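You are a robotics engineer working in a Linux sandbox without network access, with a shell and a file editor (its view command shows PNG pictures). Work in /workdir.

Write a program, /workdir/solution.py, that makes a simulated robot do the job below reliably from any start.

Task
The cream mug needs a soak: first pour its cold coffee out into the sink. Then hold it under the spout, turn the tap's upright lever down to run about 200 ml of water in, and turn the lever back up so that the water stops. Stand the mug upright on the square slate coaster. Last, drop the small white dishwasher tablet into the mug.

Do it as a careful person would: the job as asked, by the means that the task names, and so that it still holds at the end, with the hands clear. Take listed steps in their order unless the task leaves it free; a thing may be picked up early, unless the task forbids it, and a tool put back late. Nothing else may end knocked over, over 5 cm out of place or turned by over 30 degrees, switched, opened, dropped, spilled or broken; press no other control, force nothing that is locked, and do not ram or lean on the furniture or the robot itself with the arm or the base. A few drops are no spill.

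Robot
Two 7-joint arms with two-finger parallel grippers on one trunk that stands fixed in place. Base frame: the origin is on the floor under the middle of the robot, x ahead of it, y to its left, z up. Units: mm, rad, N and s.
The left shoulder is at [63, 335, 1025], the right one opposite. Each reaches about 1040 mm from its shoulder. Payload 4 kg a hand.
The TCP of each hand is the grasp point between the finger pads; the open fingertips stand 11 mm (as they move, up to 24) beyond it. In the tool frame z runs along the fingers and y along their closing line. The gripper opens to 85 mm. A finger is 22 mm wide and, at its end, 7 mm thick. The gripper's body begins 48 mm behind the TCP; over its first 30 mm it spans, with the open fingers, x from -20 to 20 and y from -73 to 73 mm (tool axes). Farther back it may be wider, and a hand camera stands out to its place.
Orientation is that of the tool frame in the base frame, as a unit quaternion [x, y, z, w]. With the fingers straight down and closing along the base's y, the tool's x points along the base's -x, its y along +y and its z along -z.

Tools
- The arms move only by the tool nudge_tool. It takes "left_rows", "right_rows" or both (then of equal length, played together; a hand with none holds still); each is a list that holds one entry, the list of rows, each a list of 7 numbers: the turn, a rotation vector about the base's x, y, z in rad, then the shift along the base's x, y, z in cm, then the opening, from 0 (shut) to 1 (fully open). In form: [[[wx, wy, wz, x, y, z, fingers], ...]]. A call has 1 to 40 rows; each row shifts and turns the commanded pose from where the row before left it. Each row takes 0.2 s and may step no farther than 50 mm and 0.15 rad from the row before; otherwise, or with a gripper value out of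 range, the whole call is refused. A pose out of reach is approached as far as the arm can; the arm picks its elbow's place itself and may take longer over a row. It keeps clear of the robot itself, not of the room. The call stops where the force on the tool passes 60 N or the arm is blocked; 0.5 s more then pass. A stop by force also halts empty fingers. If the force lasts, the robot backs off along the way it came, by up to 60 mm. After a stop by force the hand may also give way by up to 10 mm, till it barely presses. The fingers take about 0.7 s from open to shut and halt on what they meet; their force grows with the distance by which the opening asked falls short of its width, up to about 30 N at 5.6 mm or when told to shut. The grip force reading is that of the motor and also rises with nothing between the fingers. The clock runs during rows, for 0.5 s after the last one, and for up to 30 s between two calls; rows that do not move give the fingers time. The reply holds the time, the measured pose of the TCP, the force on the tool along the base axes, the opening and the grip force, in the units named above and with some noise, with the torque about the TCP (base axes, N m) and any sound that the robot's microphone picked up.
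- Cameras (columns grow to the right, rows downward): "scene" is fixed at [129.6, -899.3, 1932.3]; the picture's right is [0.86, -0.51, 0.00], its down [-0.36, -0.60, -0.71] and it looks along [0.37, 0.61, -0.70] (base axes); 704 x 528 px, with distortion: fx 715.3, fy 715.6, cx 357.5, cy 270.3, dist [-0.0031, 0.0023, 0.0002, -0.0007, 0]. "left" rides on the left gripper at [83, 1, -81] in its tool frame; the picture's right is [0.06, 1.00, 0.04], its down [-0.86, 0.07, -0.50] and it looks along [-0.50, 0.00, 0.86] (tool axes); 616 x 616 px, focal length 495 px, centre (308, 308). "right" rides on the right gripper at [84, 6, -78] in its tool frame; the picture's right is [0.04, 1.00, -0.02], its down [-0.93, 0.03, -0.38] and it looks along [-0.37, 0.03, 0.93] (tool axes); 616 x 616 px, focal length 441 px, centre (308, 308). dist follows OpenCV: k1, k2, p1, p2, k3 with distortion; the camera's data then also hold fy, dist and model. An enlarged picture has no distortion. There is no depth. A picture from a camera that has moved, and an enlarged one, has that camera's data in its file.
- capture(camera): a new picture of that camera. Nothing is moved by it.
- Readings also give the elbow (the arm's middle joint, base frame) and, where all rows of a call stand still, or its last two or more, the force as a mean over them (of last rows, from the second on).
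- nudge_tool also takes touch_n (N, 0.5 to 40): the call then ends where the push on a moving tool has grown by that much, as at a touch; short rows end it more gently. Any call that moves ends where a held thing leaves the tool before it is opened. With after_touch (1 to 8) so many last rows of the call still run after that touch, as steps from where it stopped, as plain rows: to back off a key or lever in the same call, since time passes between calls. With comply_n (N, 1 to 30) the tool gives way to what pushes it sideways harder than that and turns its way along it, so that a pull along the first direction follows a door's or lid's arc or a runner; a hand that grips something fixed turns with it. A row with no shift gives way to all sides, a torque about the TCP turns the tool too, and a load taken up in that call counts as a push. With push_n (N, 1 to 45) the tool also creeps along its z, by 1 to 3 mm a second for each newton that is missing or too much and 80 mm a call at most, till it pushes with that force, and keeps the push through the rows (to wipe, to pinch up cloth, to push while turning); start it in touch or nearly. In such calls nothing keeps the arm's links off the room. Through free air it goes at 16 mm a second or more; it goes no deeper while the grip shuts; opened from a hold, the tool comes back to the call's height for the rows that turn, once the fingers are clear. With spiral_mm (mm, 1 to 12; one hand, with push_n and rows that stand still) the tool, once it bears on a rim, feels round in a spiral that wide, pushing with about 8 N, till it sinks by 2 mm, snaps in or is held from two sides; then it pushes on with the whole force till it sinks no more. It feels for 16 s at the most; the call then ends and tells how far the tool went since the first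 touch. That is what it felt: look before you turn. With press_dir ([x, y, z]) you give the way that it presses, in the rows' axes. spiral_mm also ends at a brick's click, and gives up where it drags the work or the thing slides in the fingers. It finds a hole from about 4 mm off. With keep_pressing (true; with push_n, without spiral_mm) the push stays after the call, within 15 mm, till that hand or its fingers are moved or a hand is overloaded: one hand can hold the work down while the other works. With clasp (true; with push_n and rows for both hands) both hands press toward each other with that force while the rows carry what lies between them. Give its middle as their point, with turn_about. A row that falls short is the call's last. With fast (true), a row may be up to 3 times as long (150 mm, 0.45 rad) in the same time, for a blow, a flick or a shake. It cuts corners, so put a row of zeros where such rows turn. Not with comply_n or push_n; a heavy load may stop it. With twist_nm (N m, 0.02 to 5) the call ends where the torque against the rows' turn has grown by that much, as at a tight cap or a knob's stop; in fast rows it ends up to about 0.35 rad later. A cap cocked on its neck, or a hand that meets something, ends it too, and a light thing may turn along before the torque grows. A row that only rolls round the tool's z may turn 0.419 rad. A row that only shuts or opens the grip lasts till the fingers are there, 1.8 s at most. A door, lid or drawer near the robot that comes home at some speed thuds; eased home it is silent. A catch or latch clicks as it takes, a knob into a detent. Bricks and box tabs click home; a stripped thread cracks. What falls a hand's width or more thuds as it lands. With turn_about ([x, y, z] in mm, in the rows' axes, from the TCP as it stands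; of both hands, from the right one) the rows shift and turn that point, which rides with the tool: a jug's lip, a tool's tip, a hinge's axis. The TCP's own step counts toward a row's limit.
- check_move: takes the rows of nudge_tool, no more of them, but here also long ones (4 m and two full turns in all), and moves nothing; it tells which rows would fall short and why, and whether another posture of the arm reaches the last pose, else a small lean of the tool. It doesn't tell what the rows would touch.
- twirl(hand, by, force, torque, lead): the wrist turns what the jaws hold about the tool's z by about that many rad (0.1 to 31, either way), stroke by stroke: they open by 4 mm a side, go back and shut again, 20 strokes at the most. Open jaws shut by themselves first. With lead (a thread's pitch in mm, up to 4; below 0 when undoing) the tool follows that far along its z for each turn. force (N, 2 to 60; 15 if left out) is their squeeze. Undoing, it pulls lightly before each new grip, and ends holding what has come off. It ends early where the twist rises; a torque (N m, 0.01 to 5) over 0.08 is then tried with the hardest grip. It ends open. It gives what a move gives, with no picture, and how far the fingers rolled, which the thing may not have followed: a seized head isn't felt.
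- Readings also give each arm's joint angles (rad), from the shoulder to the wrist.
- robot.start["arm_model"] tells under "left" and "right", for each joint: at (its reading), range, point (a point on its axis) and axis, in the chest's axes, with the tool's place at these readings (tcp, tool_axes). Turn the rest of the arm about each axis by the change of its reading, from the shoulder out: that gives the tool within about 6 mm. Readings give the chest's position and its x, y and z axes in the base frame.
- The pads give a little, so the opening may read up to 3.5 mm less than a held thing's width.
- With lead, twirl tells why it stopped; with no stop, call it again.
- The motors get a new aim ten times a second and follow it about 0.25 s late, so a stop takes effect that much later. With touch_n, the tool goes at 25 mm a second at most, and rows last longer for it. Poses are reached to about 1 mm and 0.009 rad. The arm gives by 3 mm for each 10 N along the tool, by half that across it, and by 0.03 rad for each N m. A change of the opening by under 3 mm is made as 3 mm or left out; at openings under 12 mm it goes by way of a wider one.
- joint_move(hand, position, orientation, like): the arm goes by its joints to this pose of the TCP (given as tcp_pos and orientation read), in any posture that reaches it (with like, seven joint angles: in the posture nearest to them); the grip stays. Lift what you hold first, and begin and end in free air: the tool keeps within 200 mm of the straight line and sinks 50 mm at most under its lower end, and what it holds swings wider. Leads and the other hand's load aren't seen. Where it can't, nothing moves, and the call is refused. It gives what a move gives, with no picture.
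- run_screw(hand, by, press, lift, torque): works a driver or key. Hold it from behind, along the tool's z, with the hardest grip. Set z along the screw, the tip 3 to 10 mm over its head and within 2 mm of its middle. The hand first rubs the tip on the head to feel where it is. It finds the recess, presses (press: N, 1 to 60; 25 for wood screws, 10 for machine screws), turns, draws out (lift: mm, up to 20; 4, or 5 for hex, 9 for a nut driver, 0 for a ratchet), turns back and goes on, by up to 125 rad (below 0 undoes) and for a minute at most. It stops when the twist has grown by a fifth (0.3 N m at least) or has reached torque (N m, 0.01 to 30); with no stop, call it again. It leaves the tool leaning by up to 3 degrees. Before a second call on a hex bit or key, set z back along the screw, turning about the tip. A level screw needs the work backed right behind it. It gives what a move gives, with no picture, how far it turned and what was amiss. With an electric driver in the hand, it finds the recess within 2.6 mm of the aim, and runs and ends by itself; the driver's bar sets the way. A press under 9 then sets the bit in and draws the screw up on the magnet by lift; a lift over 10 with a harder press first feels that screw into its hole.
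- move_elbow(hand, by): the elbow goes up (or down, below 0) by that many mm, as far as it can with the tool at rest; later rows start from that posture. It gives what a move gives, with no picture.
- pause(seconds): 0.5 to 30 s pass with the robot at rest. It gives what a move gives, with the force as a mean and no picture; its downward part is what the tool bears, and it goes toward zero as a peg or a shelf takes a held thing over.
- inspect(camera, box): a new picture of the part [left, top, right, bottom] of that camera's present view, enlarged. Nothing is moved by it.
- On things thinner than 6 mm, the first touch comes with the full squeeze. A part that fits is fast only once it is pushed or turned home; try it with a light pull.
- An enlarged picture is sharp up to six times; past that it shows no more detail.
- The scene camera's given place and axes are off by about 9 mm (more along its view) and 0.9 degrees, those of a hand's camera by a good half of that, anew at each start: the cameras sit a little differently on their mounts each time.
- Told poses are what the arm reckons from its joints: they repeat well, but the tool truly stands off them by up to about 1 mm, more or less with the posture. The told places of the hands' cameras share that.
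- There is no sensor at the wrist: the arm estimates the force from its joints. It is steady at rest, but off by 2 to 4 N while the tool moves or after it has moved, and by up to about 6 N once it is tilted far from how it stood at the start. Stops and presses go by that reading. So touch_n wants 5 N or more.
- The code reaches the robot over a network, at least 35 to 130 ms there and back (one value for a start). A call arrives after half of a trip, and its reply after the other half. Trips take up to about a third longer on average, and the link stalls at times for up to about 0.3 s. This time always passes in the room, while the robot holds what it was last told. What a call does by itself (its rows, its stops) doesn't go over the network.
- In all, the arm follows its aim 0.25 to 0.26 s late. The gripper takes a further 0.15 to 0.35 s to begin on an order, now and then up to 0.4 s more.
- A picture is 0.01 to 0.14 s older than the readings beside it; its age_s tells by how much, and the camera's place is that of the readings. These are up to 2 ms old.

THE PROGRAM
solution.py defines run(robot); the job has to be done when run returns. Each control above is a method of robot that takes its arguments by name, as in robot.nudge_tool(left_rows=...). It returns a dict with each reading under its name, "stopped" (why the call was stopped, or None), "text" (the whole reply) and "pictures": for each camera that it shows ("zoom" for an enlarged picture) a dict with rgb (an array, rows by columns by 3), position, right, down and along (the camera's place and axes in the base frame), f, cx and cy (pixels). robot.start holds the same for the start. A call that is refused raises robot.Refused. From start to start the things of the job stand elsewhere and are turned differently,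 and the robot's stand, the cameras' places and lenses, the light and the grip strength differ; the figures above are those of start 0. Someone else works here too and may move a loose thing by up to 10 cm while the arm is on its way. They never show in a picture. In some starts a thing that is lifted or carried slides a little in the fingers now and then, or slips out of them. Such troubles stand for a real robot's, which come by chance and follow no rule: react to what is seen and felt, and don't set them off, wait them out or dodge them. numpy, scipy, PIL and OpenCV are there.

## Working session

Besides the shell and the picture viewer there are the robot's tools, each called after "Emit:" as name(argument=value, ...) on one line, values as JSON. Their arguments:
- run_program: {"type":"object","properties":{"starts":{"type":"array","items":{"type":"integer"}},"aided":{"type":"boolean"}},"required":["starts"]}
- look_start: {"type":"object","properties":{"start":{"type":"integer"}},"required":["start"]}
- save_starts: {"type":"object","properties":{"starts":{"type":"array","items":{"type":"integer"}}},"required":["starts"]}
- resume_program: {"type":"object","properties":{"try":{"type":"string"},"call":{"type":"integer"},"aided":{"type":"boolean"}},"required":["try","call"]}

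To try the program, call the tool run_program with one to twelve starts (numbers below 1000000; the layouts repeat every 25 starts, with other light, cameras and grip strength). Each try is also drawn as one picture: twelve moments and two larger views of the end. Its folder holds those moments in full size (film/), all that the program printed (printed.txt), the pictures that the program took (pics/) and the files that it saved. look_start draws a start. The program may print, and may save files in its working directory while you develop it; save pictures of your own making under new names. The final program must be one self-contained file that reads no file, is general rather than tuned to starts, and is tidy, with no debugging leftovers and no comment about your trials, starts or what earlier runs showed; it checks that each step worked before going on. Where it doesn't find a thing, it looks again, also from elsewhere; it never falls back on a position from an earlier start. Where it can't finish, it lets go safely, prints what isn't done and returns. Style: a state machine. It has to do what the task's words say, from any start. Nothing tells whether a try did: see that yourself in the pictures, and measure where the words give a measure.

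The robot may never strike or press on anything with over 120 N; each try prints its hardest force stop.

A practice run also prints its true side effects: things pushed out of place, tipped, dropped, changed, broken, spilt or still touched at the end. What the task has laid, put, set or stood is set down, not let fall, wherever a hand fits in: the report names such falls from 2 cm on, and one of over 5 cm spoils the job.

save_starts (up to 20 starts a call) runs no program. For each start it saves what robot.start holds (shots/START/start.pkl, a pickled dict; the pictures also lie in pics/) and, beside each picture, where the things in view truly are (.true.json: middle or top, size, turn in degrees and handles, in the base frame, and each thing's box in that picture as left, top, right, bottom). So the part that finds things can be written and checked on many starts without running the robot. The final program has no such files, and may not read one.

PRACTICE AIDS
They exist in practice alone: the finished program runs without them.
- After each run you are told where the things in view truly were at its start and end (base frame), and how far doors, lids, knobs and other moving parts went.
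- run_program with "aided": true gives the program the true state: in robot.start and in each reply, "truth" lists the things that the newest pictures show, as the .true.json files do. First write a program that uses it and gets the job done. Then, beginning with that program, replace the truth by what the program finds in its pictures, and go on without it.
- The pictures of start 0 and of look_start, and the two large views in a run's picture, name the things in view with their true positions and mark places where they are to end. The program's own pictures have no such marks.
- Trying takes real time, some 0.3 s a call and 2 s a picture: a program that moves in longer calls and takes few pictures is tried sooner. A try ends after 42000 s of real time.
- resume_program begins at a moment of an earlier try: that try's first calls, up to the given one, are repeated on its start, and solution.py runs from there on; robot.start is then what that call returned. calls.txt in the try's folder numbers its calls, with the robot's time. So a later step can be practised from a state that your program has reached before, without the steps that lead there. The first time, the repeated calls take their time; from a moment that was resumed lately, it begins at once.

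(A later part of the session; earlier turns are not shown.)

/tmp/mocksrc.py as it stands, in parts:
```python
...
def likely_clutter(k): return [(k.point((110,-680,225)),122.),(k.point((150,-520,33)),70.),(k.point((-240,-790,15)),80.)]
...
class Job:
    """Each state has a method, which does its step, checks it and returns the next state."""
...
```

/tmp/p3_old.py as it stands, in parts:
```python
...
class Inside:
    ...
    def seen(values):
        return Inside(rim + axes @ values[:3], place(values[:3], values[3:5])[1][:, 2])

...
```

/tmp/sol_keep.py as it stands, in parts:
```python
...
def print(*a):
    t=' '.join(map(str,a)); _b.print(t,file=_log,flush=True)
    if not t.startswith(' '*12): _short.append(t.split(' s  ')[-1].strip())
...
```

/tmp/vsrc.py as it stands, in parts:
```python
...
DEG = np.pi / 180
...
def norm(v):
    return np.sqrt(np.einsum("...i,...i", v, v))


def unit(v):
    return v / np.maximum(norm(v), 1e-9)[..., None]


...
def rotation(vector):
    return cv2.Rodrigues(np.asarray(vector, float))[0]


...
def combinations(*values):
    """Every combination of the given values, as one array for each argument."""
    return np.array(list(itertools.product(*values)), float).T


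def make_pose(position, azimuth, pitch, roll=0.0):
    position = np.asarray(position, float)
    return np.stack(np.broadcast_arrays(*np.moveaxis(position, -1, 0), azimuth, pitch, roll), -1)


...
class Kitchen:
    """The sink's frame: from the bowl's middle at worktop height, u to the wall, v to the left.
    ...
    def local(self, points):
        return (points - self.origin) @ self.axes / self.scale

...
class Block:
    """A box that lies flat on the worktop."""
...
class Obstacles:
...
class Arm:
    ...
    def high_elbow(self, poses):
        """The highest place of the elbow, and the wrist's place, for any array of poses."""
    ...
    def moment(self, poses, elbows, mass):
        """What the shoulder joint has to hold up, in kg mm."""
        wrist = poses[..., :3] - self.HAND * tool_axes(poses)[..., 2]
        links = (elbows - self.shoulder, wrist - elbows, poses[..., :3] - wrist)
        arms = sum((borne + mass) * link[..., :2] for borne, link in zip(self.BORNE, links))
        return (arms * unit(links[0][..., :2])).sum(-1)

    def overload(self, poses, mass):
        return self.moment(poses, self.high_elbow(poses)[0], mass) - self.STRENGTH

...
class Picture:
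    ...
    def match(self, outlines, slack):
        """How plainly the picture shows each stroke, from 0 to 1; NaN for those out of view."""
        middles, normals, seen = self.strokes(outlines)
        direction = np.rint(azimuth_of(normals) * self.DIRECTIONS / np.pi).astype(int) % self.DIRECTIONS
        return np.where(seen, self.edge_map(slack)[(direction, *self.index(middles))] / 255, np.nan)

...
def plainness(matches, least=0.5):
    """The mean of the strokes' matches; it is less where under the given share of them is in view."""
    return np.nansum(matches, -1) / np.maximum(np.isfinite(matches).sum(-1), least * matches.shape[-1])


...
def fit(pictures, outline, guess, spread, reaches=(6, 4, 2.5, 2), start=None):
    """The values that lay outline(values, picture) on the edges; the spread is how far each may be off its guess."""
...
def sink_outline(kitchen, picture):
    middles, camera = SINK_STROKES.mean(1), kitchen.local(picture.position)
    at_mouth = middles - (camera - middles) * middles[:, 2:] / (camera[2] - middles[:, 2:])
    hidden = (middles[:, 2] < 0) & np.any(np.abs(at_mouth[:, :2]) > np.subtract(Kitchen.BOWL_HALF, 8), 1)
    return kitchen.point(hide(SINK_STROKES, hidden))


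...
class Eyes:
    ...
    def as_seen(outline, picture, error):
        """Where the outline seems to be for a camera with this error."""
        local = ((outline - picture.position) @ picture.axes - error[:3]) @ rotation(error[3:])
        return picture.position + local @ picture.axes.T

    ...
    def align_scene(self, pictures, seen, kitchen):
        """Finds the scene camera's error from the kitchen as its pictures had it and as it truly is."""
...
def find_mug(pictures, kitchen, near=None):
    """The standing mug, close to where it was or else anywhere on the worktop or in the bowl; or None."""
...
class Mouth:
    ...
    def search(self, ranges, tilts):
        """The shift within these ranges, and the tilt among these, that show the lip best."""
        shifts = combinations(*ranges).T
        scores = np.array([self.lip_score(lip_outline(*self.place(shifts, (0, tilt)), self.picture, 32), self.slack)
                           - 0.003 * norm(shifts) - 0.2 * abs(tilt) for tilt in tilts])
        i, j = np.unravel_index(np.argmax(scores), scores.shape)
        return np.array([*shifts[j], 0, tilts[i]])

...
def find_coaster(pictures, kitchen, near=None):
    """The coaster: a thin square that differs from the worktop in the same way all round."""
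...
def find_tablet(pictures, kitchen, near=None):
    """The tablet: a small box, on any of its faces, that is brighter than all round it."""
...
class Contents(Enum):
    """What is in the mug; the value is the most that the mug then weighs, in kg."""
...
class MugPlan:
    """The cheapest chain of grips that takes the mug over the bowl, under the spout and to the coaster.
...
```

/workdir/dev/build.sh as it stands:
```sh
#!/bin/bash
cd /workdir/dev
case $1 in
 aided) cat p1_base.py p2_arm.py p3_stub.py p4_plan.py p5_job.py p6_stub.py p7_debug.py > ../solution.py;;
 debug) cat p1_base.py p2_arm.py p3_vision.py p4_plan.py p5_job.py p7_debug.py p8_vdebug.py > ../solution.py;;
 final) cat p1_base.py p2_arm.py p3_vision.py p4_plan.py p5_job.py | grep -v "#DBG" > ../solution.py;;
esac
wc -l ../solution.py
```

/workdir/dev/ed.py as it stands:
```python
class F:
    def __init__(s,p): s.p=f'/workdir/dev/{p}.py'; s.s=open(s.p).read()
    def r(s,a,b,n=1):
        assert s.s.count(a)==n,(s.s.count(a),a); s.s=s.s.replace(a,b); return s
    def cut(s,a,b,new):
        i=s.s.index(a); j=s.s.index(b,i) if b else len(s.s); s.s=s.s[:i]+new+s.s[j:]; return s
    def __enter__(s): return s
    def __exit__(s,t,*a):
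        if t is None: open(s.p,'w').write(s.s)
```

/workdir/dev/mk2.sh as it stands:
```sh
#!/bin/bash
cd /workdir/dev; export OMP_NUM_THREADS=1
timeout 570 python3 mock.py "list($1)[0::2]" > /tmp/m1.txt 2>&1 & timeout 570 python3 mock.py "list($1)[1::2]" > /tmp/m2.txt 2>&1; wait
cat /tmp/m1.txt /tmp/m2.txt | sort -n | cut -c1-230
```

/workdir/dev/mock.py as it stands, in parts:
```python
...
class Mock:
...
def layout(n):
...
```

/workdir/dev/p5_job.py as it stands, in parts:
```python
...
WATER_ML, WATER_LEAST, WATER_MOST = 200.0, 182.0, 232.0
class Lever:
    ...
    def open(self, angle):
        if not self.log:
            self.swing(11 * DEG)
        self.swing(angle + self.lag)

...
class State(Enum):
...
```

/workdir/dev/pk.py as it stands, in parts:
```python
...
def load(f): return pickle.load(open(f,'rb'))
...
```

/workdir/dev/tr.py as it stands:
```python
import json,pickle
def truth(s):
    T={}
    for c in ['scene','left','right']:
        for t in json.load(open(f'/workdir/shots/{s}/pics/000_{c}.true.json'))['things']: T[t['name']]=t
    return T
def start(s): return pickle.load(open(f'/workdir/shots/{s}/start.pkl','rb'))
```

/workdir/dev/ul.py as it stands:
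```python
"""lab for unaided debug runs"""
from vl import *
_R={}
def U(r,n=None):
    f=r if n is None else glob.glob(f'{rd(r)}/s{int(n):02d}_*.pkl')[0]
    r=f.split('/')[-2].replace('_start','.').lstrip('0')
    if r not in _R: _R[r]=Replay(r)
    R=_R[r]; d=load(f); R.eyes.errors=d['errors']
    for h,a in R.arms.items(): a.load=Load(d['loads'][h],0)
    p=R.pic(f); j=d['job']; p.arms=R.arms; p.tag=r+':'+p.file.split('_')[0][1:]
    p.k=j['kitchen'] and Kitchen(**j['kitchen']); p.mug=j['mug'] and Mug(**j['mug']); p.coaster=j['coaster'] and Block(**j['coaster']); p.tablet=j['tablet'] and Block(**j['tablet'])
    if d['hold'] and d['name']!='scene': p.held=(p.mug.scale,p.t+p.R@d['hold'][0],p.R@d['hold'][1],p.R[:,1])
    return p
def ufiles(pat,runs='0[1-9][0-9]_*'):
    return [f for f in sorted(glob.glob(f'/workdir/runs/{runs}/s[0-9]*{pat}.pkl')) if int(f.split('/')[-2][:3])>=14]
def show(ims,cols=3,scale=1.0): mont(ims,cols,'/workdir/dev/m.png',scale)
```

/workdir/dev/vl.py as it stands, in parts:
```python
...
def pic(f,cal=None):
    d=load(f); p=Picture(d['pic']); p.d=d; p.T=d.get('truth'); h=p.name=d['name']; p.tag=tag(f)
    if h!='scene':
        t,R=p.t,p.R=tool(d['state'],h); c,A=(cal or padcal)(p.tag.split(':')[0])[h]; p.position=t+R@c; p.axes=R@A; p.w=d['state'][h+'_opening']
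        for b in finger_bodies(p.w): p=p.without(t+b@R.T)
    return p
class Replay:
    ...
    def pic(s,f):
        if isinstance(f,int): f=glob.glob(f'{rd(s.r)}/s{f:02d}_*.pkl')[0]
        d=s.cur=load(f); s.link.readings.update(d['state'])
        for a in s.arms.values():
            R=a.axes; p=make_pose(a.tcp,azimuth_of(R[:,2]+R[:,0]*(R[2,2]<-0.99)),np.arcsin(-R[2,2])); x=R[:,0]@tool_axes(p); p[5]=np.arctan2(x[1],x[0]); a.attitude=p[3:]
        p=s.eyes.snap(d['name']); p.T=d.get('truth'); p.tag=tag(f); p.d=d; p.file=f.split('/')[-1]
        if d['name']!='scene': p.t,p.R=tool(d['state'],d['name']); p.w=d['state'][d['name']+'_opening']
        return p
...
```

View /workdir/dev/m.png

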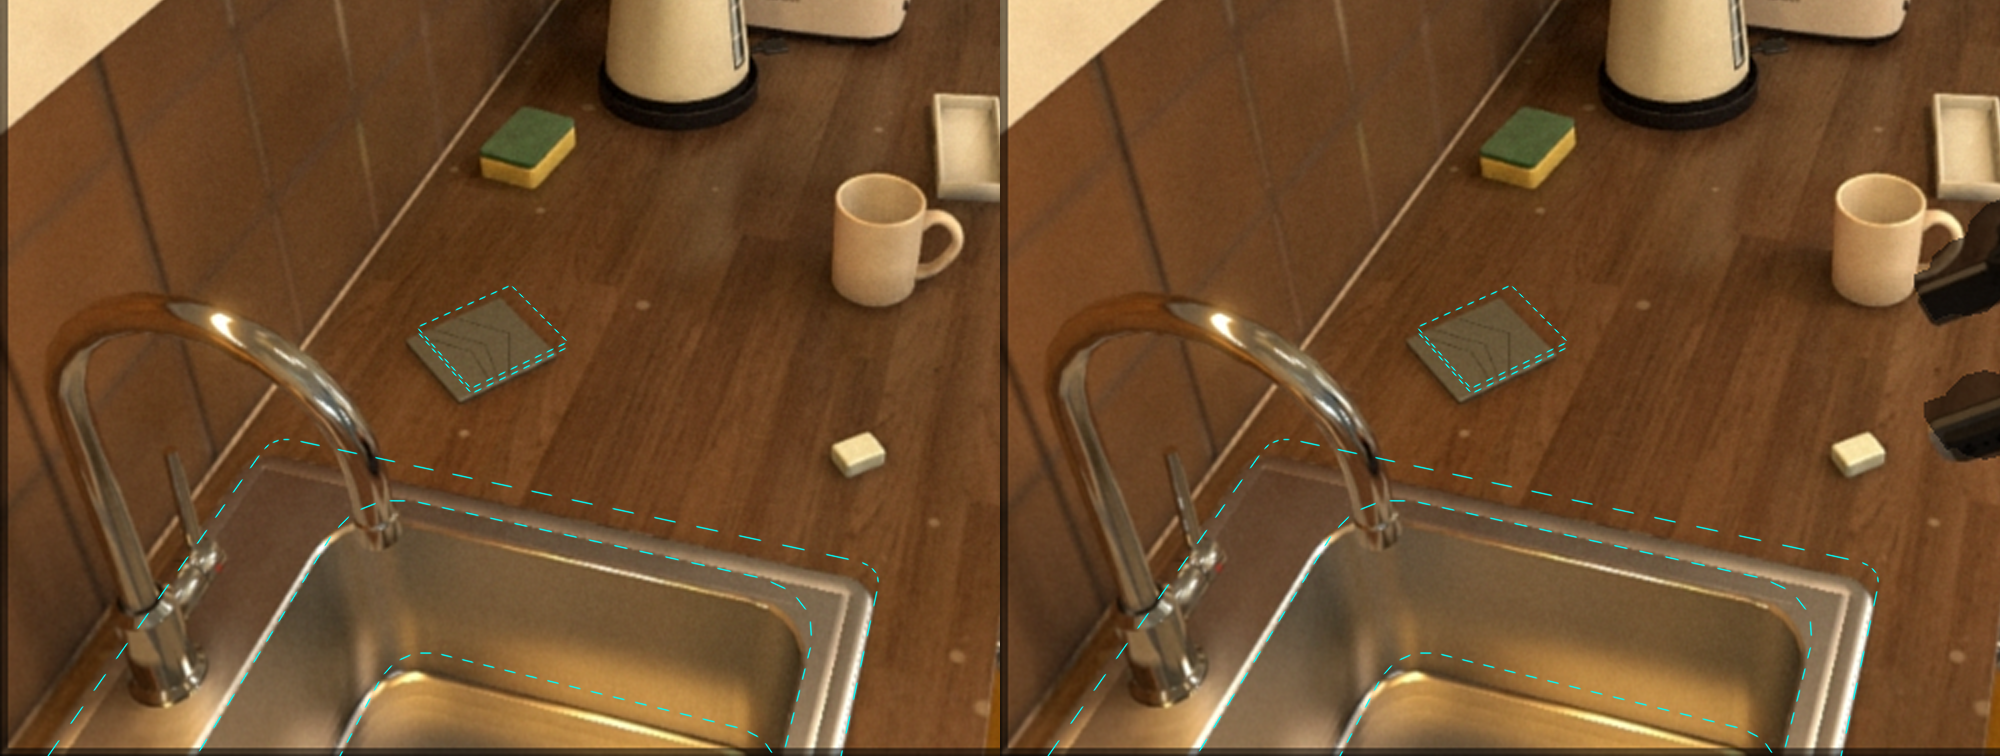

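```bash
cd /workdir/dev && cat > e8.py <<'EOF'
from ed import F
with F('p3_vision') as f:
    f.cut('    def align_scene(','        self.errors["scene"] += error','''    def align_scene(self, pictures, kitchen):
        """Finds the scene camera's error from where its pictures show the measured sink, and corrects them."""
        def outline(error, picture):
            return self.as_seen(sink_outline(kitchen, picture), picture, error)

        def score(error, slack=1):
            return sum(plainness(p.match(outline(error, p), slack), 0.3) for p in pictures)

        tries = combinations([0], [0], [0], *[np.linspace(-2.4, 2.4, 17) * DEG] * 2, [0]).T
        tries = sorted(tries, key=lambda error: -score(error, 3))[:10]
        error = max((fit(pictures, outline, np.zeros(6), 2 * np.array(self.HAND_SPREAD), (5, 4, 3, 2, 2), start)
                     for start in tries), key=score)
''')
with F('p5_job') as f:
    f.r('align_scene(overviews, rough, kitchen)','align_scene(overviews, kitchen)')
EOF
python3 e8.py; cat > a1.py <<'EOF'
from ul import *
def num(f): return int(f.split('/')[-1].split('_')[0][1:])
for d in sorted(glob.glob('/workdir/runs/02[0-8]*'))[int(sys.argv[1])::2]:
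    r=d.split('/')[-1].replace('_start','.').lstrip('0')
    fs=sorted(glob.glob(d+'/s*_scene_*.pkl'),key=num); sv=[f for f in fs if f.endswith('scene_survey.pkl')]; later=[f for f in fs if 'survey' not in f]
    if not later or not sv: continue
    R=Replay(r); j=load(later[0])['job']; k=Kitchen(**j['kitchen'])
    R.eyes.errors['scene']=np.zeros(6)
    ps=[R.pic(f) for f in sv]; t0=time.time(); R.eyes.align_scene(ps,k); t0=time.time()-t0
    c=Block(**j['coaster']); qs=[R.pic(f) for f in (sv+later)[:5]]
    s=find_coaster(qs,k,c); t=j['tablet'] and find_tablet(qs,k,Block(**j['tablet'])); e=R.eyes.errors['scene']
    print(r,(s and round(float(norm((s.top-c.top)[:2]))), t and round(float(norm((t.top-j['tablet']['top'])[:2])))),e[:3].round(),(e[3:]/DEG).round(1),round(t0,1),flush=True)
EOF
export OMP_NUM_THREADS=1; (python3 a1.py 0 > /tmp/a.txt 2>&1 & python3 a1.py 1 > /tmp/b.txt 2>&1; wait); sort /tmp/a.txt /tmp/b.txt
```

```text
20.101 (7, 11) [ 3.  2. -3.] [-0.1 -0.1  0.4] 0.5
20.108 (5, 5) [-2. -6. -7.] [-0.1 -0.4 -0.4] 0.5
20.109 (3, 1) [  4.   1. -12.] [0.2 0.5 0.3] 0.5
20.110 (3, 1) [-1. -8. -1.] [ 0.1  0.  -0.3] 0.5
20.111 (1, 1) [ 8. -0.  4.] [-0.   0.4 -0.1] 0.4
20.112 (3, 1) [-6.  2. -0.] [-0.2 -0.4  0.3] 0.4
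22.115 (1, 2) [ 3.  6. -8.] [-0.6  0.2  0.5] 0.5
22.116 (2, 2) [-2.  6. -6.] [-0.4 -0.2 -0.4] 0.5
22.117 (3, 9) [1. 2. 2.] [-0.4  0.3 -0.4] 0.5
22.118 (6, 5) [ 2. -4.  1.] [0.3 0.3 0.2] 0.5
22.119 (1, 2) [-1.  4. 10.] [-0.3 -0.2  0.6] 0.5
22.120 (1, 1) [-3. -9. -7.] [0.1 0.3 0.7] 0.5
23.105 (2, 1) [ 3.  1. -4.] [0.1 0.4 0.2] 0.5
23.113 (3, 2) [  3.  -8. -10.] [ 0.2 -0.2  0.3] 0.5
23.116 (2, 2) [-2.  5. -6.] [-0.4 -0.1 -0.4] 0.5
23.121 (2, 0) [-1. -3. 11.] [-1.   0.   0.1] 0.5
23.122 (1, 2) [ 2.  7. -1.] [-0.2  0.1  0.4] 0.5
23.123 (1, 3) [ 5. 10.  1.] [-0.   0.1 -0.1] 0.9
23.124 (1, 1) [ 4. -2. -8.] [ 0.4  0.6 -0.4] 0.5
24.115 (1, 2) [ 3.  6. -8.] [-0.6  0.2  0.5] 0.5
24.122 (1, 1) [ 3.  7. -1.] [-0.2  0.1  0.3] 0.5
24.125 (3, 4) [-1. -4.  8.] [0.5 0.  0. ] 0.5
24.126 (5, 1) [7. 7. 9.] [-0.1  0.1 -0.7] 0.5
24.127 (3, 3) [ -5.   6. -15.] [ 0.2 -0.3  0.1] 0.5
24.128 (2, 3) [-2. -4. -1.] [ 0.5 -0.2  0.1] 0.4
25.129 (1, 3) [4. 1. 8.] [-0.4  0.2 -0.3] 0.5
25.130 (1, 5) [ 1. -5. -0.] [-0.3  0.3 -1.2] 0.4
25.131 (7, 7) [-0.  3. -5.] [-0.4  0.3 -0.2] 0.5
25.132 (2, 2) [-1. -1.  4.] [-0.2 -0.7 -0.4] 0.5
25.133 (3, 2) [-3. -2.  0.] [ 0.1 -0.1 -0.2] 0.4
25.134 (3, 3) [-7. -4.  3.] [ 0.2 -0.9 -0.4] 0.4
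26.135 (4, 3) [ 5.  1. 10.] [-0.1  1.   0. ] 0.4
26.136 (2, 2) [ 2. -5. 16.] [-0.3  0.2 -0.6] 0.5
26.137 (8, 1) [-6. -5.  1.] [ 0.2 -0.3  0.3] 0.5
26.138 (3, 4) [-3. 12. -3.] [-0.4 -0.2  0.2] 0.5
26.139 (1, 2) [ 1. -9.  5.] [-0.2  0.   0. ] 0.5
26.140 (3, 5) [-7.  1.  5.] [ 0.  -0.2  0.6] 0.5
26.141 (2, 1) [-1. -2. 13.] [-0.5 -0.1  0.1] 0.5
27.142 (7, 6) [-4. -6.  5.] [-0.3 -0.3 -0.2] 0.4
27.143 (1, 1) [-2.  1.  5.] [-0.1 -0.2  0.1] 0.5
27.144 (5, 8) [ 3.  7. -1.] [-0.5  0.3  0.5] 0.5
27.145 (5, 5) [ 1.  3. -4.] [0.  0.2 0.3] 0.5
27.146 (2, 1) [  1. -12.   6.] [-0.2 -0.2 -0.5] 0.5
27.147 (13, 14) [ 4. -7.  6.] [-0.2  0.4  0.1] 0.5
27.148 (1, 2) [  4.   6. -11.] [0.9 0.2 0.8] 0.5
28.149 (3, 4) [-3. -3. -1.] [ 0.4 -0.2  0.5] 1.4
28.150 (3, 4) [-2.  5. -5.] [ 0.3 -0.3 -0.5] 1.4
28.151 (None, 3) [ -1. -10. -15.] [-0.2  0.6 -0.3] 1.4
28.152 (4, 3) [-3. -3.  6.] [-0.5 -0.3  0.5] 1.4
28.153 (5, 4) [-6. -4.  6.] [-0.  -0.5 -0.5] 1.4
28.155 (8, 9) [  2. -12.   8.] [ 0.5  0.2 -0.6] 1.4
28.172 (4, None) [ 2. -4. 12.] [0.2 0.4 1. ] 1.4
```

```bash
cd /workdir/runs && python3 - <<'EOF'
import glob,re
for f in sorted(glob.glob('02[0-8]*/log.txt')):
    L=open(f).read().split('\n'); w=None; out=[]; st=''
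    for i,l in enumerate(L):
        m=re.search(r'holds (\d+)',l)
        if m: w=int(m[1])
        m=re.match(r'\s*[\d.]+ s  (\w+)',l)
        if m: st=m[1]
        if st=='CHECK_MUG' and ('inside' in l or 'no l' in l): out.append(l.split()[-2])
    print(f[:12],w,out)
EOF
```

```text
020_start101 199 ['201', '220']
020_start108 206 []
020_start109 197 ['191', '215']
020_start110 205 ['201', '201', '224']
020_start111 200 ['196', '217']
020_start112 188 ['184', '206']
022_start115 221 ['220', '243']
022_start116 196 ['195', '219']
022_start117 202 ['203', '223']
022_start118 198 ['192', '216']
022_start119 203 []
022_start120 206 ['206', '227']
023_start105 203 ['200', '203', '201', '200', '203', '200', '200', '203', '200', '200', '203', '199']
023_start113 204 ['205', '228']
023_start116 192 ['192', '216']
023_start121 204 ['207', '207', '229']
023_start122 210 ['79', '130']
023_start123 196 ['193', '217']
023_start124 195 ['189', '212']
024_start115 192 ['194', '195', '194', '194', '194', '219']
024_start122 198 ['200', '200', '200', '219']
024_start125 190 ['191', 'no', '179', '179']
024_start126 193 ['194', '195', '213']
024_start127 207 ['210', '208', '234']
024_start128 195 ['196', '219']
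025_start129 202 ['203', '225']
025_start130 194 ['191', '214']
025_start131 186 ['185', '210']
025_start132 188 ['182', '204']
025_start133 191 ['193', '216']
025_start134 197 ['191', '215']
026_start135 188 ['188', '210']
026_start136 198 ['189', '210']
026_start137 205 ['197', '197', '220']
026_start138 192 ['194', '217']
026_start139 189 ['188', '212']
026_start140 213 ['214', '236']
026_start141 197 ['193', '216']
027_start142 207 ['209', '229']
027_start143 215 ['216', '239']
027_start144 198 ['199', '220']
027_start145 190 ['193', '214']
027_start146 191 ['194', '213']
027_start147 194 ['195', '195', '195', '196', '196', '195', '195', '196', '195', '196', '196', '195', '195', '197', '214']
027_start148 198 ['193', '215']
028_start149 189 ['185', '209']
028_start150 197 ['199', '221']
028_start151 198 ['199', '219']
028_start152 191 ['193', '214']
028_start153 198 ['201', '225']
028_start155 195 ['187', '210']
028_start172 191 ['156', '176']
```

```bash
cd /workdir/dev && cat > e8.py <<'EOF'
from ed import F
with F('p5_job') as f:
    f.r('''            if self.has_fallen and (volume or self.water) < self.water - 25:
                self.contents = Contents.NOTHING
''','''            if volume and volume < min(self.water - 25, WATER_LEAST) and self.placings < 3:
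                print("          the mug has lost water")
                self.contents = Contents.NOTHING
''')
    f.r('''        if not self.on_coaster:
            return State.PICK_MUG
''','''        if not self.on_coaster or self.contents is not Contents.WATER:
            return State.PICK_MUG
''')
    f.r('''    MOST_STEPS, MOST_SETBACKS = 90, 12
''','''    MOST_STEPS, MOST_SETBACKS = 90, 12
    SCENE_DOUBT = 18.0      # a smaller shift of a thing may be no more than the scene camera's error
''')
    f.r('norm(seen.top - known.top) > 20)','norm(seen.top - known.top) > self.SCENE_DOUBT)')
    f.r('if mug and norm((mug.foot - self.mug.foot)[:2]) > 10:','if mug and norm((mug.foot - self.mug.foot)[:2]) > self.SCENE_DOUBT:')
EOF
python3 e8.py; ./mk2.sh "range(25,65)"; ./build.sh debug
```

```text
25 yaw -0 t 310 cpu 22 picks 4 jm 5 br 0 M 3149 gap 27 short 0 water 183 right az 40 pitch 0   The job is done. []
26 yaw 1 t 296 cpu 16 picks 3 jm 6 br 1 M 3241 gap 27 short 0 water 184 right az 37 pitch 0   The job is done. []
27 yaw -3 t 311 cpu 18 picks 4 jm 7 br 0 M 3057 gap 28 short 0 water 198 right az 43 pitch 0   The job is done. []
28 yaw 2 t 52 cpu 25 picks 0 jm 2 br 0 M 1187 gap 99 short 0 water 0  Not done: pouring the mug out; running the water in; standin ['found no clear way to the mug', 'found no clear way to the mug']
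29 yaw 0 t 294 cpu 17 picks 4 jm 2 br 0 M 3241 gap 23 short 0 water 184 right az 37 pitch 0   The job is done. []
30 yaw 41 t 273 cpu 10 picks 3 jm 4 br 0 M 2885 gap 28 short 0 water 206 left az 40 pitch 0  STAND The job is done. []
31 yaw 43 t 267 cpu 6 picks 3 jm 4 br 1 M 2915 gap 10 short 0 water 206 left az 43 pitch 0  STAND The job is done. []
32 yaw 46 t 331 cpu 14 picks 4 jm 5 br 1 M 3018 gap 25 short 0 water 206 left az 31 pitch 0  STAND The job is done. []
33 yaw 5 t 345 cpu 25 picks 4 jm 7 br 0 M 3243 gap 27 short 0 water 201 right az 34 pitch 0   The job is done. []
34 yaw 44 t 48 cpu 10 picks 0 jm 2 br 0 M 2391 gap 78 short 0 water 0  Not done: pouring the mug out; running the water in; standin ['found no clear way to the mug', 'found no clear way to the mug']
35 yaw 2 t 283 cpu 20 picks 4 jm 2 br 1 M 3148 gap 3 short 0 water 203 right az 40 pitch 0   The job is done. []
36 yaw 48 t 344 cpu 17 picks 3 jm 6 br 1 M 2773 gap 28 short 1 water 206 left az 43 pitch 0  STAND The job is done. []
37 yaw -36 t 252 cpu 10 picks 3 jm 4 br 0 M 2477 gap 26 short 0 water 205 right az 43 pitch 0  STAND The job is done. []
38 yaw -4 t 287 cpu 18 picks 3 jm 5 br 1 M 3083 gap 28 short 1 water 203 right az 43 pitch 0   The job is done. []
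39 yaw -1 t 298 cpu 16 picks 3 jm 6 br 1 M 3175 gap 27 short 0 water 204 right az 43 pitch 0   The job is done. []
40 yaw 2 t 252 cpu 15 picks 3 jm 4 br 0 M 3208 gap 28 short 0 water 197 right az 37 pitch 0   The job is done. []
41 yaw 44 t 352 cpu 14 picks 4 jm 6 br 1 M 2923 gap 24 short 0 water 205 left az 34 pitch 0  STAND The job is done. []
42 yaw 3 t 273 cpu 16 picks 3 jm 4 br 0 M 3252 gap 17 short 0 water 184 right az 37 pitch 0   The job is done. []
43 yaw 8 t 329 cpu 19 picks 4 jm 7 br 0 M 3257 gap 27 short 1 water 202 right az 28 pitch 0   The job is done. []
44 yaw 7 t 256 cpu 16 picks 3 jm 5 br 0 M 3150 gap 27 short 0 water 184 right az 40 pitch 0   The job is done. []
45 yaw -5 t 351 cpu 21 picks 4 jm 8 br 0 M 3088 gap 15 short 0 water 183 right az 46 pitch 0   The job is done. []
46 yaw 6 t 272 cpu 11 picks 3 jm 5 br 0 M 3170 gap 26 short 0 water 183 right az 40 pitch 0   The job is done. []
47 yaw -2 t 305 cpu 18 picks 4 jm 5 br 0 M 3024 gap 25 short 0 water 183 right az 43 pitch 0   The job is done. []
48 yaw 54 t 270 cpu 12 picks 3 jm 4 br 0 M 2464 gap 14 short 0 water 204 left az 43 pitch 5  STAND The job is done. []
49 yaw 44 t 277 cpu 17 picks 3 jm 4 br 2 M 3099 gap 19 short 0 water 206 left az 34 pitch 0  STAND The job is done. []
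50 yaw 5 t 294 cpu 14 picks 3 jm 6 br 1 M 3121 gap 12 short 0 water 184 right az 40 pitch 0   The job is done. []
51 yaw -3 t 313 cpu 15 picks 4 jm 5 br 0 M 3086 gap 22 short 0 water 183 right az 43 pitch 0   The job is done. []
52 yaw -6 t 268 cpu 17 picks 3 jm 5 br 0 M 2907 gap 28 short 0 water 202 right az 43 pitch 0   The job is done. []
53 yaw 9 t 328 cpu 10 picks 4 jm 5 br 1 M 3197 gap 25 short 1 water 205 left az 13 pitch 0  STAND The job is done. []
54 yaw 3 t 236 cpu 11 picks 2 jm 4 br 0 M 3268 gap 12 short 0 water 184 right az 34 pitch 0   The job is done. []
55 yaw 38 t 379 cpu 22 picks 4 jm 5 br 1 M 2907 gap 24 short 0 water 206 left az 37 pitch 0  STAND The job is done. []
56 yaw 45 t 289 cpu 10 picks 3 jm 4 br 0 M 2795 gap 25 short 0 water 206 left az 43 pitch 10  STAND The job is done. []
57 yaw 46 t 383 cpu 14 picks 5 jm 6 br 1 M 2952 gap 25 short 0 water 206 left az 31 pitch 0  STAND The job is done. []
58 yaw 5 t 346 cpu 20 picks 4 jm 6 br 0 M 3240 gap 27 short 0 water 202 right az 34 pitch 0   The job is done. []
59 yaw 42 t 48 cpu 9 picks 0 jm 2 br 0 M 2236 gap 76 short 0 water 0  Not done: pouring the mug out; running the water in; standin ['found no clear way to the mug', 'found no clear way to the mug']
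60 yaw 2 t 53 cpu 23 picks 0 jm 2 br 0 M 1172 gap 99 short 0 water 0  Not done: pouring the mug out; running the water in; standin ['found no clear way to the mug', 'found no clear way to the mug']
61 yaw 51 t 322 cpu 15 picks 3 jm 6 br 1 M 2773 gap 27 short 0 water 206 left az 43 pitch 0  STAND The job is done. []
62 yaw -40 t 257 cpu 8 picks 3 jm 4 br 0 M 2316 gap 15 short 0 water 204 right az 43 pitch 0  STAND The job is done. []
63 yaw -5 t 307 cpu 19 picks 4 jm 5 br 0 M 3027 gap 27 short 0 water 203 right az 43 pitch 0   The job is done. []
64 yaw -0 t 317 cpu 15 picks 4 jm 7 br 0 M 3135 gap 16 short 0 water 203 right az 43 pitch 0   The job is done. []
2619 ../solution.py
```

```bash
cd /workdir/dev && echo 'Arm.STEADY=-1' > p6_stub.py && ./mk2.sh "[28,34,59,60]"; : > p6_stub.py; for n in 28 34 59 60; do python3 mock.py "[$n]" | head -1; done; ./build.sh debug
```

```text
28 yaw 2 t 52 cpu 22 picks 0 jm 2 br 0 M 1187 gap 99 short 0 water 0  Not done: pouring the mug out; running the water in; standin ['found no clear way to the mug', 'found no clear way to the mug']
34 yaw 44 t 48 cpu 9 picks 0 jm 2 br 0 M 2391 gap 78 short 0 water 0  Not done: pouring the mug out; running the water in; standin ['found no clear way to the mug', 'found no clear way to the mug']
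59 yaw 42 t 48 cpu 9 picks 0 jm 2 br 0 M 2236 gap 76 short 0 water 0  Not done: pouring the mug out; running the water in; standin ['found no clear way to the mug', 'found no clear way to the mug']
60 yaw 2 t 53 cpu 23 picks 0 jm 2 br 0 M 1172 gap 99 short 0 water 0  Not done: pouring the mug out; running the water in; standin ['found no clear way to the mug', 'found no clear way to the mug']
{'mug': array([-255., -488.,   48.]), 'slate coaster': array([ 216., -392.,    3.]), 'dishwasher tablet': array([-167., -332.,    8.])} 133.10377107753607 [-761.9  -18.  -910. ] 2.257588807065247
{'mug': array([-125., -332.,   47.]), 'slate coaster': array([ 196., -395.,    3.]), 'dishwasher tablet': array([  60., -395.,    8.])} 92.85163314993709 [-792.    -9.1 -906.5] 44.20849038289349
{'mug': array([-214., -546.,   47.]), 'slate coaster': array([ 210., -418.,    3.]), 'dishwasher tablet': array([  53., -347.,    8.])} -219.9243880587122 [-778.2  -12.8 -906.5] 42.01943686940549
{'mug': array([ -11., -413.,   47.]), 'slate coaster': array([ 232., -426.,    3.]), 'dishwasher tablet': array([ -91., -606.,    8.])} 166.62252355616678 [-737.5  -64.6 -905.1] 1.9239321704123709
2619 ../solution.py
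```

```bash
cd /workdir/dev && cat > t1.py <<'EOF'
from mock import *
for n in list(range(25))+[28,34,59,60]:
    st,T=layout(n); m=Mock(st,T); out=[]
    for name in ('mug','slate coaster','dishwasher tablet'):
        c=np.array(T[name]['centre']); out+=[m.k.local(c)[:2].round(),round(min(norm((c-a.shoulder)[:2]) for a in m.A.values()))]
    print(n,round(m.k.yaw/DEG),round(m.k.scale,2),*out)
EOF
python3 t1.py; cat p4_plan.py
```

```text
0 1 0.98 [-229. -276.] 481 [ -75. -343.] 630 [-159. -485.] 569
1 -1 0.97 [ -87. -289.] 638 [ 178. -322.] 891 [-224. -576.] 535
2 -2 1.02 [-178. -250.] 516 [  -5. -458.] 678 [-172. -576.] 540
3 6 1.0 [-115. -265.] 641 [  49. -413.] 795 [ -69. -602.] 710
4 2 0.98 [-135. -512.] 603 [  81. -326.] 808 [ -59. -513.] 676
5 40 1.02 [-160. -453.] 747 [  26. -280.] 717 [-171. -693.] 848
6 43 1.02 [-227. -428.] 670 [  13. -380.] 768 [-131. -541.] 815
7 47 1.03 [-145. -595.] 936 [  60. -298.] 816 [ -70. -284.] 723
8 7 0.98 [-158. -261.] 601 [-147. -528.] 630 [-225. -396.] 530
9 43 1.02 [-276. -479.] 694 [-100. -423.] 729 [-185. -674.] 868
10 -2 1.02 [ -76. -390.] 601 [ 113. -351.] 794 [-288. -367.] 384
11 49 1.03 [ -39. -315.] 642 [ 169. -309.] 798 [-217. -360.] 579
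12 -38 1.02 [  27. -264.] 558 [  65. -483.] 627 [-210. -244.] 318
13 -5 1.0 [-198. -322.] 478 [ 214. -324.] 890 [  92. -467.] 784
14 1 1.0 [-218. -293.] 494 [ -42. -412.] 672 [-195. -477.] 533
15 6 1.0 [-235. -278.] 518 [  16. -442.] 771 [-179. -516.] 594
16 41 1.0 [-178. -460.] 786 [  19. -365.] 828 [ -41. -481.] 891
17 1 0.97 [-223. -340.] 511 [ 107. -450.] 830 [-256. -619.] 519
18 5 1.02 [-109. -501.] 644 [ -32. -307.] 697 [-244. -299.] 482
19 3 0.98 [-158. -422.] 548 [  39. -326.] 730 [-279. -480.] 450
20 -7 0.98 [-112. -262.] 560 [  19. -388.] 682 [ -32. -534.] 656
21 5 0.97 [-183. -468.] 561 [  -7. -389.] 716 [-112. -329.] 612
22 1 0.97 [-186. -555.] 547 [ 149. -369.] 836 [-193. -324.] 504
23 52 0.98 [-253. -434.] 407 [ 237. -346.] 774 [-101. -429.] 512
24 43 1.02 [-230. -336.] 677 [  44. -284.] 784 [ -75. -504.] 899
28 2 1.0 [-255. -488.] 480 [ 216. -392.] 932 [-167. -332.] 549
34 44 1.02 [-125. -332.] 663 [ 196. -395.] 941 [  60. -395.] 837
59 42 1.02 [-214. -546.] 794 [ 210. -418.] 965 [  53. -347.] 798
60 2 1.02 [ -11. -413.] 694 [ 232. -426.] 942 [ -91. -606.] 651
# ------------------------------------------------------------------------------------ planning

STAND_OFF = 70.0        # from a grip back to the pose of the last look
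LIFT = 38.0
CARRY = 60.0            # high enough that a mug which has slid down to its lip still clears the coaster
LEVER_OPENING = 32.0
LEVER_ANGLE = 22 * DEG
LEVER_PUSH = -9 * DEG   # the aim that presses the lever home, since the arm gives


class Contents(Enum):
    """What is in the mug; the value is the most that the mug then weighs, in kg."""
    SLOPS = 0.63    # the coffee, or too much water
    NOTHING = 0.53
    WATER = 0.73


def rim_offset(azimuth, pitch):
    """From the TCP to the middle of the held mug's rim. Flat grips go deeper; steep ones would meet the rim."""
    depth = np.interp(pitch / DEG, (10, 20, 30), (42, 37, 28))
    return 3 * heading(azimuth) + np.multiply.outer(depth, UP)


def mug_grip(mug, foot, azimuth, pitch):
    """The pose that holds the mug by its body when its foot is at the given place."""
    return make_pose(foot + mug.rim - mug.foot - rim_offset(azimuth, pitch), azimuth, pitch)


def mug_balls(mug, grip, handle, below=0.0):
    """Balls in the grip's frame that cover a mug at the origin and so much room below it."""
    ring = (mug.radius - 8) * heading(np.arange(8) * np.pi / 4)
    centres = np.vstack([ring + (8 - below) * UP, ring + mug.rim - mug.foot - 8 * UP, mug.handle_points(handle)])
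    return np.column_stack([(centres - grip[:3]) @ tool_axes(grip), np.full(len(centres), 9.0)])


def mug_load(mug, contents, pitch, handle):
    """The held mug; handle is its azimuth from the hand's."""
    return Load(mug_balls(mug, mug_grip(mug, np.zeros(3), 0.0, pitch), handle), contents.value)


def lever_pose(kitchen, grip, aim, angle):
    """The grip on the lever carried round its pivot by `aim`, with the pads flat on a rod that leans by `angle`."""
    axis = -kitchen.axes[:, 1]
    spoke = kitchen.point(Kitchen.LEVER_GRIP) - kitchen.point(Kitchen.LEVER_PIVOT)
    rod = rotation(axis * angle)[:, 2] @ tool_axes(grip)
    return moved(grip, rotation(axis * aim) @ spoke - spoke, roll=np.arctan2(rod[..., 1], rod[..., 0]))


def best(costs, count):
    """The indices of the lowest finite costs, in order."""
    order = np.argsort(costs, axis=None, kind="stable")[:count]
    return [np.unravel_index(i, costs.shape) for i in order if np.isfinite(costs.flat[i])]


def lever_grips(arm, obstacles):
    """Poses that hold the lever, with their costs.

    The lever can be stiffer than the pads' friction, so the hand comes in from the side
    as far as it can: then the pads' faces pull and push.
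    """
    kitchen = obstacles.kitchen
    slant, pitch, lead = combinations(np.arange(13, 57, 3) * DEG, np.arange(0, 46, 5) * DEG, (6, 11, 16))
    grips = make_pose(kitchen.point(Kitchen.LEVER_GRIP), kitchen.yaw + slant, pitch)
    grips = moved(grips, back=lead[:, None])
    with_stream = replace(obstacles, posts=obstacles.posts + [(kitchen.point(Kitchen.OUTLET), 12.0)])
    costs = (arm.strain(lever_pose(kitchen, grips, LEVER_PUSH, 0.0), obstacles, LEVER_OPENING)
             + arm.strain(lever_pose(kitchen, grips, LEVER_ANGLE, LEVER_ANGLE), with_stream, 12.0) / 2
             + arm.strain(moved(grips, back=STAND_OFF), obstacles, LEVER_OPENING) / 4
             + (np.maximum(45 - slant / DEG, 0) / 18) ** 2 + (np.maximum(25 - slant / DEG, 0) / 4) ** 2
             + 0.4 * pitch + ((lead - 6) / 8) ** 4)
    keep = [i for i, in best(costs, 60)]
    return grips[keep], costs[keep]


def tap_setups(holder, turner, mug, pitch, obstacles, grips, grip_costs):
    """(cost, pose that holds the mug under the spout, the other hand's grip on the lever), best first."""
    kitchen = obstacles.kitchen
    outlet = kitchen.point(Kitchen.OUTLET)
    turn, height, short = combinations(np.arange(-60, 61, 10) * DEG, (0, -25, -45), (0, 8, 15, 21))
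    azimuth = holder.bearing(outlet) + turn
    feet = outlet + UP * (kitchen.top + height - outlet[2])[:, None] - short[:, None] * heading(azimuth)
    holds = mug_grip(mug, feet, azimuth, pitch)
    load = mug_load(mug, Contents.WATER, pitch, 0.0)
    hold_costs = holder.strain(holds, obstacles, load=load) + ((short - 4) / 18) ** 2 - height / 400
    keep = [i for i, in best(hold_costs, 40)]
    if not keep or not len(grips):
        return []
    holding = holder.planned_balls(holds[keep], load=load)[:, None]
    gap = np.min([ball_gap(holding, turner.planned_balls(poses, LEVER_OPENING)[None]) for poses in (
        grips, lever_pose(kitchen, grips, LEVER_ANGLE, LEVER_ANGLE), moved(grips, back=STAND_OFF))], 0)
    costs = np.where(gap > 15, hold_costs[keep, None] + grip_costs + 3 * np.exp(-np.maximum(gap, 0) / 20), np.inf)
    return [(costs[i, j], holds[keep[i]], grips[j]) for i, j in best(costs, 200)]


def pours(arm, mug, pitch, handle, obstacles):
    """(cost, pose with the mug upright over the bowl, pose with it tipped out), best first."""
    kitchen = obstacles.kitchen
    u, v, z, turn = combinations((-90, -50, -10), (-40, 10), (65, 85, 110), np.arange(-45, 46, 15) * DEG)
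    places = kitchen.point(np.column_stack([u, v, z]))
    upright = make_pose(places, arm.bearing(places) + turn, pitch)
    load = mug_load(mug, Contents.SLOPS, pitch, handle)
    # Rolling alone can't tip a mug that is held steeply, so the hand flattens as it rolls.
    flat = np.interp(pitch / DEG, (0, 15, 30, 45, 60, 75), (0, 15, 15, 8, -3, -16)) * DEG
    full = np.arccos(max((np.cos(114 * DEG) - np.sin(pitch) * np.sin(flat)) / (np.cos(pitch) * np.cos(flat)), -0.9))
    tipped = [make_pose(places, upright[:, 3], flat, roll) for roll in (full, -full)]
    costs = np.array([np.max([arm.strain(upright + share * (end - upright), obstacles, load=load)
                              for share in (0, 0.35, 0.7, 1)], 0) + z / 200 + np.abs(u + 40) / 400
                      + 0.2 * (end[:, 5] * np.sin(handle) < 0) for end in tipped])
    return [(costs[i, j], upright[j], tipped[i][j]) for i, j in best(costs, 40)]


class MugPlan:
    """The cheapest chain of grips that takes the mug over the bowl, under the spout and to the coaster.

    A grip is a hand, a pitch and the handle's direction in the hand. Where no one grip serves,
    the mug is stood on a free spot and taken anew. Only where the two hands can't reach spout
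    and lever at once does it stand in the bowl to be filled.
    """
    PITCHES = {10 * DEG: 0.25, 20 * DEG: 0.0, 30 * DEG: 0.05, 45 * DEG: 0.15, 60 * DEG: 0.15, 75 * DEG: 0.15,
               90 * DEG: 0.15}
    TURNS = np.arange(36) * 10 * DEG
    HERE, COASTER, BOWL, FIRST_FREE = range(4)
    PICK_COST, BOWL_COST = 1.5, 20.0

    def __init__(self, arms, mug, coaster, obstacles):
        self.arms, self.mug = arms, mug
        self.grips = list(itertools.product(HANDS, self.PITCHES))
        kitchen = obstacles.kitchen
        bowl = kitchen.point((Kitchen.OUTLET[0] + 5, 0, -Kitchen.BOWL_DEPTH))
        self.spots = np.array([mug.foot, coaster.top, bowl, *self.free_spots(mug, coaster, obstacles)])
        handles = self.spots[:, None, None] + mug.handle_points(self.TURNS)
        room = obstacles.gap(np.concatenate([handles, np.full(handles.shape[:-1] + (1,), 7.0)], -1))
        room = np.minimum(room, np.minimum(np.roll(room, 1, 1), np.roll(room, -1, 1)))
        # Tables run over grip, spot, the handle's azimuth there, and its direction in the hand.
        self.take = {contents: self.grip_costs(obstacles, contents) for contents in (Contents.SLOPS, Contents.WATER)}
        self.take[Contents.NOTHING] = self.take[Contents.SLOPS]
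        self.put = {contents: take + np.where(room > 6, 0, np.inf)[None, :, :, None]
                    for contents, take in self.take.items()}

        levers = {hand: lever_grips(arms[hand], obstacles) for hand in HANDS}
        self.levers, self.setups = levers, {}
        pour, fill = np.full((2, len(self.grips), 1), np.inf)
        for g, (hand, pitch) in enumerate(self.grips):
            if pitch < 35 * DEG:
                other = HANDS[1 - HANDS.index(hand)]
                self.setups[g] = tap_setups(arms[hand], arms[other], mug, pitch, obstacles, *levers[other])
                fill[g] = min((way[0] for way in self.setups[g]), default=np.inf)
            if pitch < 65 * DEG:
                pour[g] = min((way[0] for way in pours(arms[hand], mug, pitch, 0.0, obstacles)), default=np.inf)

        self.direct, self.held, self.standing = {}, {}, {}
        self.solve(Contents.WATER, np.full((len(self.grips), len(self.TURNS)), np.inf), {self.COASTER: 0.0})
        from_bowl = self.standing_costs(Contents.WATER, self.held[Contents.WATER])[self.BOWL]
        self.solve(Contents.NOTHING, fill + self.held[Contents.WATER], {self.BOWL: self.BOWL_COST + from_bowl})
        self.solve(Contents.SLOPS, pour + self.held[Contents.NOTHING], {})

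    @staticmethod
    def free_spots(mug, coaster, obstacles):
        u, v = combinations((-245, -185, -125, -65, -5), (-470, -400, -330, -270, 270, 340))
        spots = obstacles.kitchen.point(np.column_stack([u, v, 0 * u]))
        gaps = [norm(spots[:, :2] - top[:2]) - radius for top, radius in obstacles.posts + coaster.posts()]
        return spots[np.min(gaps, 0) > mug.radius + 30]

    def grip_costs(self, obstacles, contents):
        count = len(self.TURNS)
        hand_turn = (np.arange(count)[:, None] - np.arange(count)) % count
        tips = [(0, y, z, 10) for y in (-47, 47) for z in (-8, 4)]
        knuckles = [(x, side * y, z, 4.5) for x in (-13, 13) for side in (-1, 1) for y, z in ((43, -40), (35, -52))]
        open_hand = np.vstack([hand_balls(FULL_OPENING), tips, knuckles])
        table = []
        for hand, pitch in self.grips:
            arm = self.arms[hand]
            poses = mug_grip(self.mug, self.spots[:, None], self.TURNS, pitch)
            reach = np.maximum(arm.strain(poses, obstacles, load=replace(NO_LOAD, mass=contents.value), braced=True),
                               arm.strain(moved(poses, LIFT / 2 * UP, back=STAND_OFF), obstacles))
            grip = mug_grip(self.mug, np.zeros(3), 0.0, pitch)
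            hand_way = np.vstack([placed(moved(grip, back=back), open_hand) for back in (0, 20, 40)])
            handles = self.mug.handle_points(self.TURNS)
            gap = ball_gap(np.concatenate([handles, np.full(handles.shape[:-1] + (1,), 7.0)], -1), hand_way)
            in_hand = np.where(gap > 5, 0.6 * np.exp(-np.maximum(gap, 0) / 8), np.inf)
            table.append(reach[:, hand_turn] + in_hand + self.PITCHES[pitch])
        return np.array(table) / 2

    def standing_costs(self, contents, held):
        return (self.take[contents] + held[:, None, None, :]).min((0, 3)) + self.PICK_COST

    def solve(self, contents, direct, ends):
        """Costs to go with these contents, from those of acting at once and of the spots that end the stage."""
        standing = np.full((len(self.spots), len(self.TURNS)), np.inf)
        for spot, cost in ends.items():
            standing[spot] = cost
        for _ in range(4):
            held = np.minimum(direct, (self.put[contents] + standing[None, :, :, None]).min((1, 2)))
            standing[self.FIRST_FREE:] = self.standing_costs(contents, held)[self.FIRST_FREE:]
        self.direct[contents], self.held[contents], self.standing[contents] = direct, held, standing

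    def picks(self, contents, penalties):
        """(grip, handle's direction in the hand, hand's azimuth) for taking the mug where it is, best first."""
        handle = int(np.argmin(np.abs(wrap(self.TURNS - self.mug.handle))))
        costs = self.take[contents][:, self.HERE, handle] + self.held[contents]
        costs += [[penalties[grip]] for grip in range(len(self.grips))]
        return [(g, turn, self.TURNS[handle] - self.TURNS[turn]) for g, turn in best(costs, 12)]

    def can_act(self, contents, grip, turn):
        """Whether to pour or fill with this grip, rather than change it."""
        direct = self.direct[contents][grip, turn]
        return np.isfinite(direct) and direct <= self.held[contents][grip, turn] + 0.5

    def puts(self, contents, grip, turn, leeway):
        """(spot, hand's azimuth) for standing the held mug down: the best way, and those that cost little more."""
        costs = self.put[contents][grip, :, :, turn] + self.standing[contents]
        costs[costs > costs.min() + leeway] = np.inf
        return [(spot, self.TURNS[handle] - self.TURNS[turn]) for spot, handle in best(costs, 25)]

    def refuges(self, grip, turn):
        """The same for any free spot, whatever is to follow."""
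        costs = self.put[Contents.WATER][grip, self.FIRST_FREE:, :, turn]
        return [(spot + self.FIRST_FREE, self.TURNS[handle] - self.TURNS[turn]) for spot, handle in best(costs, 25)]


def tablet_grips(tablet):
    """Poses that pinch the tablet with the tips just off the worktop, the widths that they meet, and their skews."""
    quarter, skew, pitch = combinations(np.arange(4) * np.pi / 2, np.arange(-36, 37, 12) * DEG,
                                        np.array([90, 75, 60, 45, 32]) * DEG)
    azimuth = tablet.yaw + quarter + skew
    lowest = 23.5 * np.sin(pitch) + 10 * np.cos(pitch)
    ahead = 13 * np.cos(pitch) - 4 * np.sin(2 * pitch)
    places = tablet.top + UP * (lowest + 3.5 - tablet.size[2])[:, None] - ahead[:, None] * heading(azimuth)
    return make_pose(places, azimuth, pitch), np.abs(heading(quarter + skew + np.pi / 2)) @ tablet.size, skew


def views(arm, camera, target, distance, pitch, obstacles, azimuth=None):
    """(cost, pose) from which the hand's camera looks at the target about as asked, best first."""
    turn, tilt, stretch = combinations(np.arange(-75, 76, 15) * DEG, np.arange(10, 71, 10) * DEG, (0.85, 1, 1.2, 1.5))
    poses = make_pose(np.zeros((len(turn), 3)), arm.bearing(target) + turn, tilt)
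    sight = camera.position + (distance * stretch)[:, None] * camera.axes[:, 2]
    poses[:, :3] = target - (tool_axes(poses) @ sight[..., None])[..., 0]
    costs = arm.strain(poses, obstacles) + 2 * (tilt - pitch) ** 2 + 4 * np.log(stretch) ** 2
    costs += 0 if azimuth is None else 0.6 * wrap(poses[:, 3] - azimuth) ** 2
    roomy = (obstacles.gap(arm.planned_balls(poses)) > 45) & (poses[:, 2] > obstacles.kitchen.top + 150)
    return [(costs[i], poses[i]) for i, in best(np.where(roomy, costs, np.inf), 10)]
```

```bash
cd /workdir/dev && cat > t1.py <<'EOF'
from mock import *
st,T=layout(1); m=Mock(st,T); a=m.A['right']; k=m.k
for d in range(870,1001,15):
    out=[]
    for pitch in (10,20,30):
        p=make_pose(np.array([a.shoulder[0]+d,a.shoulder[1],k.top+70]),0.,pitch*DEG); e,w=a.high_elbow(p)
        al=unit(w-a.shoulder); best_=None
        for ang in np.arange(0,120)*DEG:
            e2=a.shoulder+rotation(al*ang)@(e-a.shoulder)
            if e2[2]<max(a.shoulder[2]+10,k.top+150): break
        out.append((round(735-norm(w-a.shoulder)),round(a.overload(p,0.73)),round(a.moment(p,e2,0.73)-a.STRENGTH)))
    print(d,out)
for n in (28,34,59,60):
    st,T=layout(n); m=Mock(st,T); J=Job(m); k=m.k; mug=find_mug(0,k); c=find_coaster(0,k); ob=Obstacles(k,likely_clutter(k))
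    P=MugPlan(J.arms,mug,c,ob); print(n,[round(float(P.put[Contents.WATER][:,s].min()),1) for s in range(3)],P.held[Contents.WATER].min(),P.held[Contents.NOTHING].min())
EOF
python3 t1.py
```

```text
870 [(170, 4, -298), (154, 2, -240), (126, 33, -117)]
885 [(155, 71, -214), (139, 71, -155), (112, 106, -31)]
900 [(140, 138, -129), (124, 141, -69), (97, 178, 59)]
915 [(125, 205, -41), (109, 210, 20), (82, 251, 150)]
930 [(110, 272, 48), (95, 280, 111), (67, 324, 244)]
945 [(95, 339, 140), (80, 351, 205), (52, 398, 340)]
960 [(80, 406, 233), (65, 421, 300), (37, 472, 437)]
975 [(65, 473, 329), (50, 491, 397), (22, 547, 536)]
990 [(50, 541, 427), (35, 562, 497), (7, 625, 630)]
28 [0.1, inf, 0.1] inf inf
34 [0.0, inf, 0.1] inf inf
59 [0.0, inf, 0.1] inf inf
60 [0.0, inf, 0.1] inf inf
```

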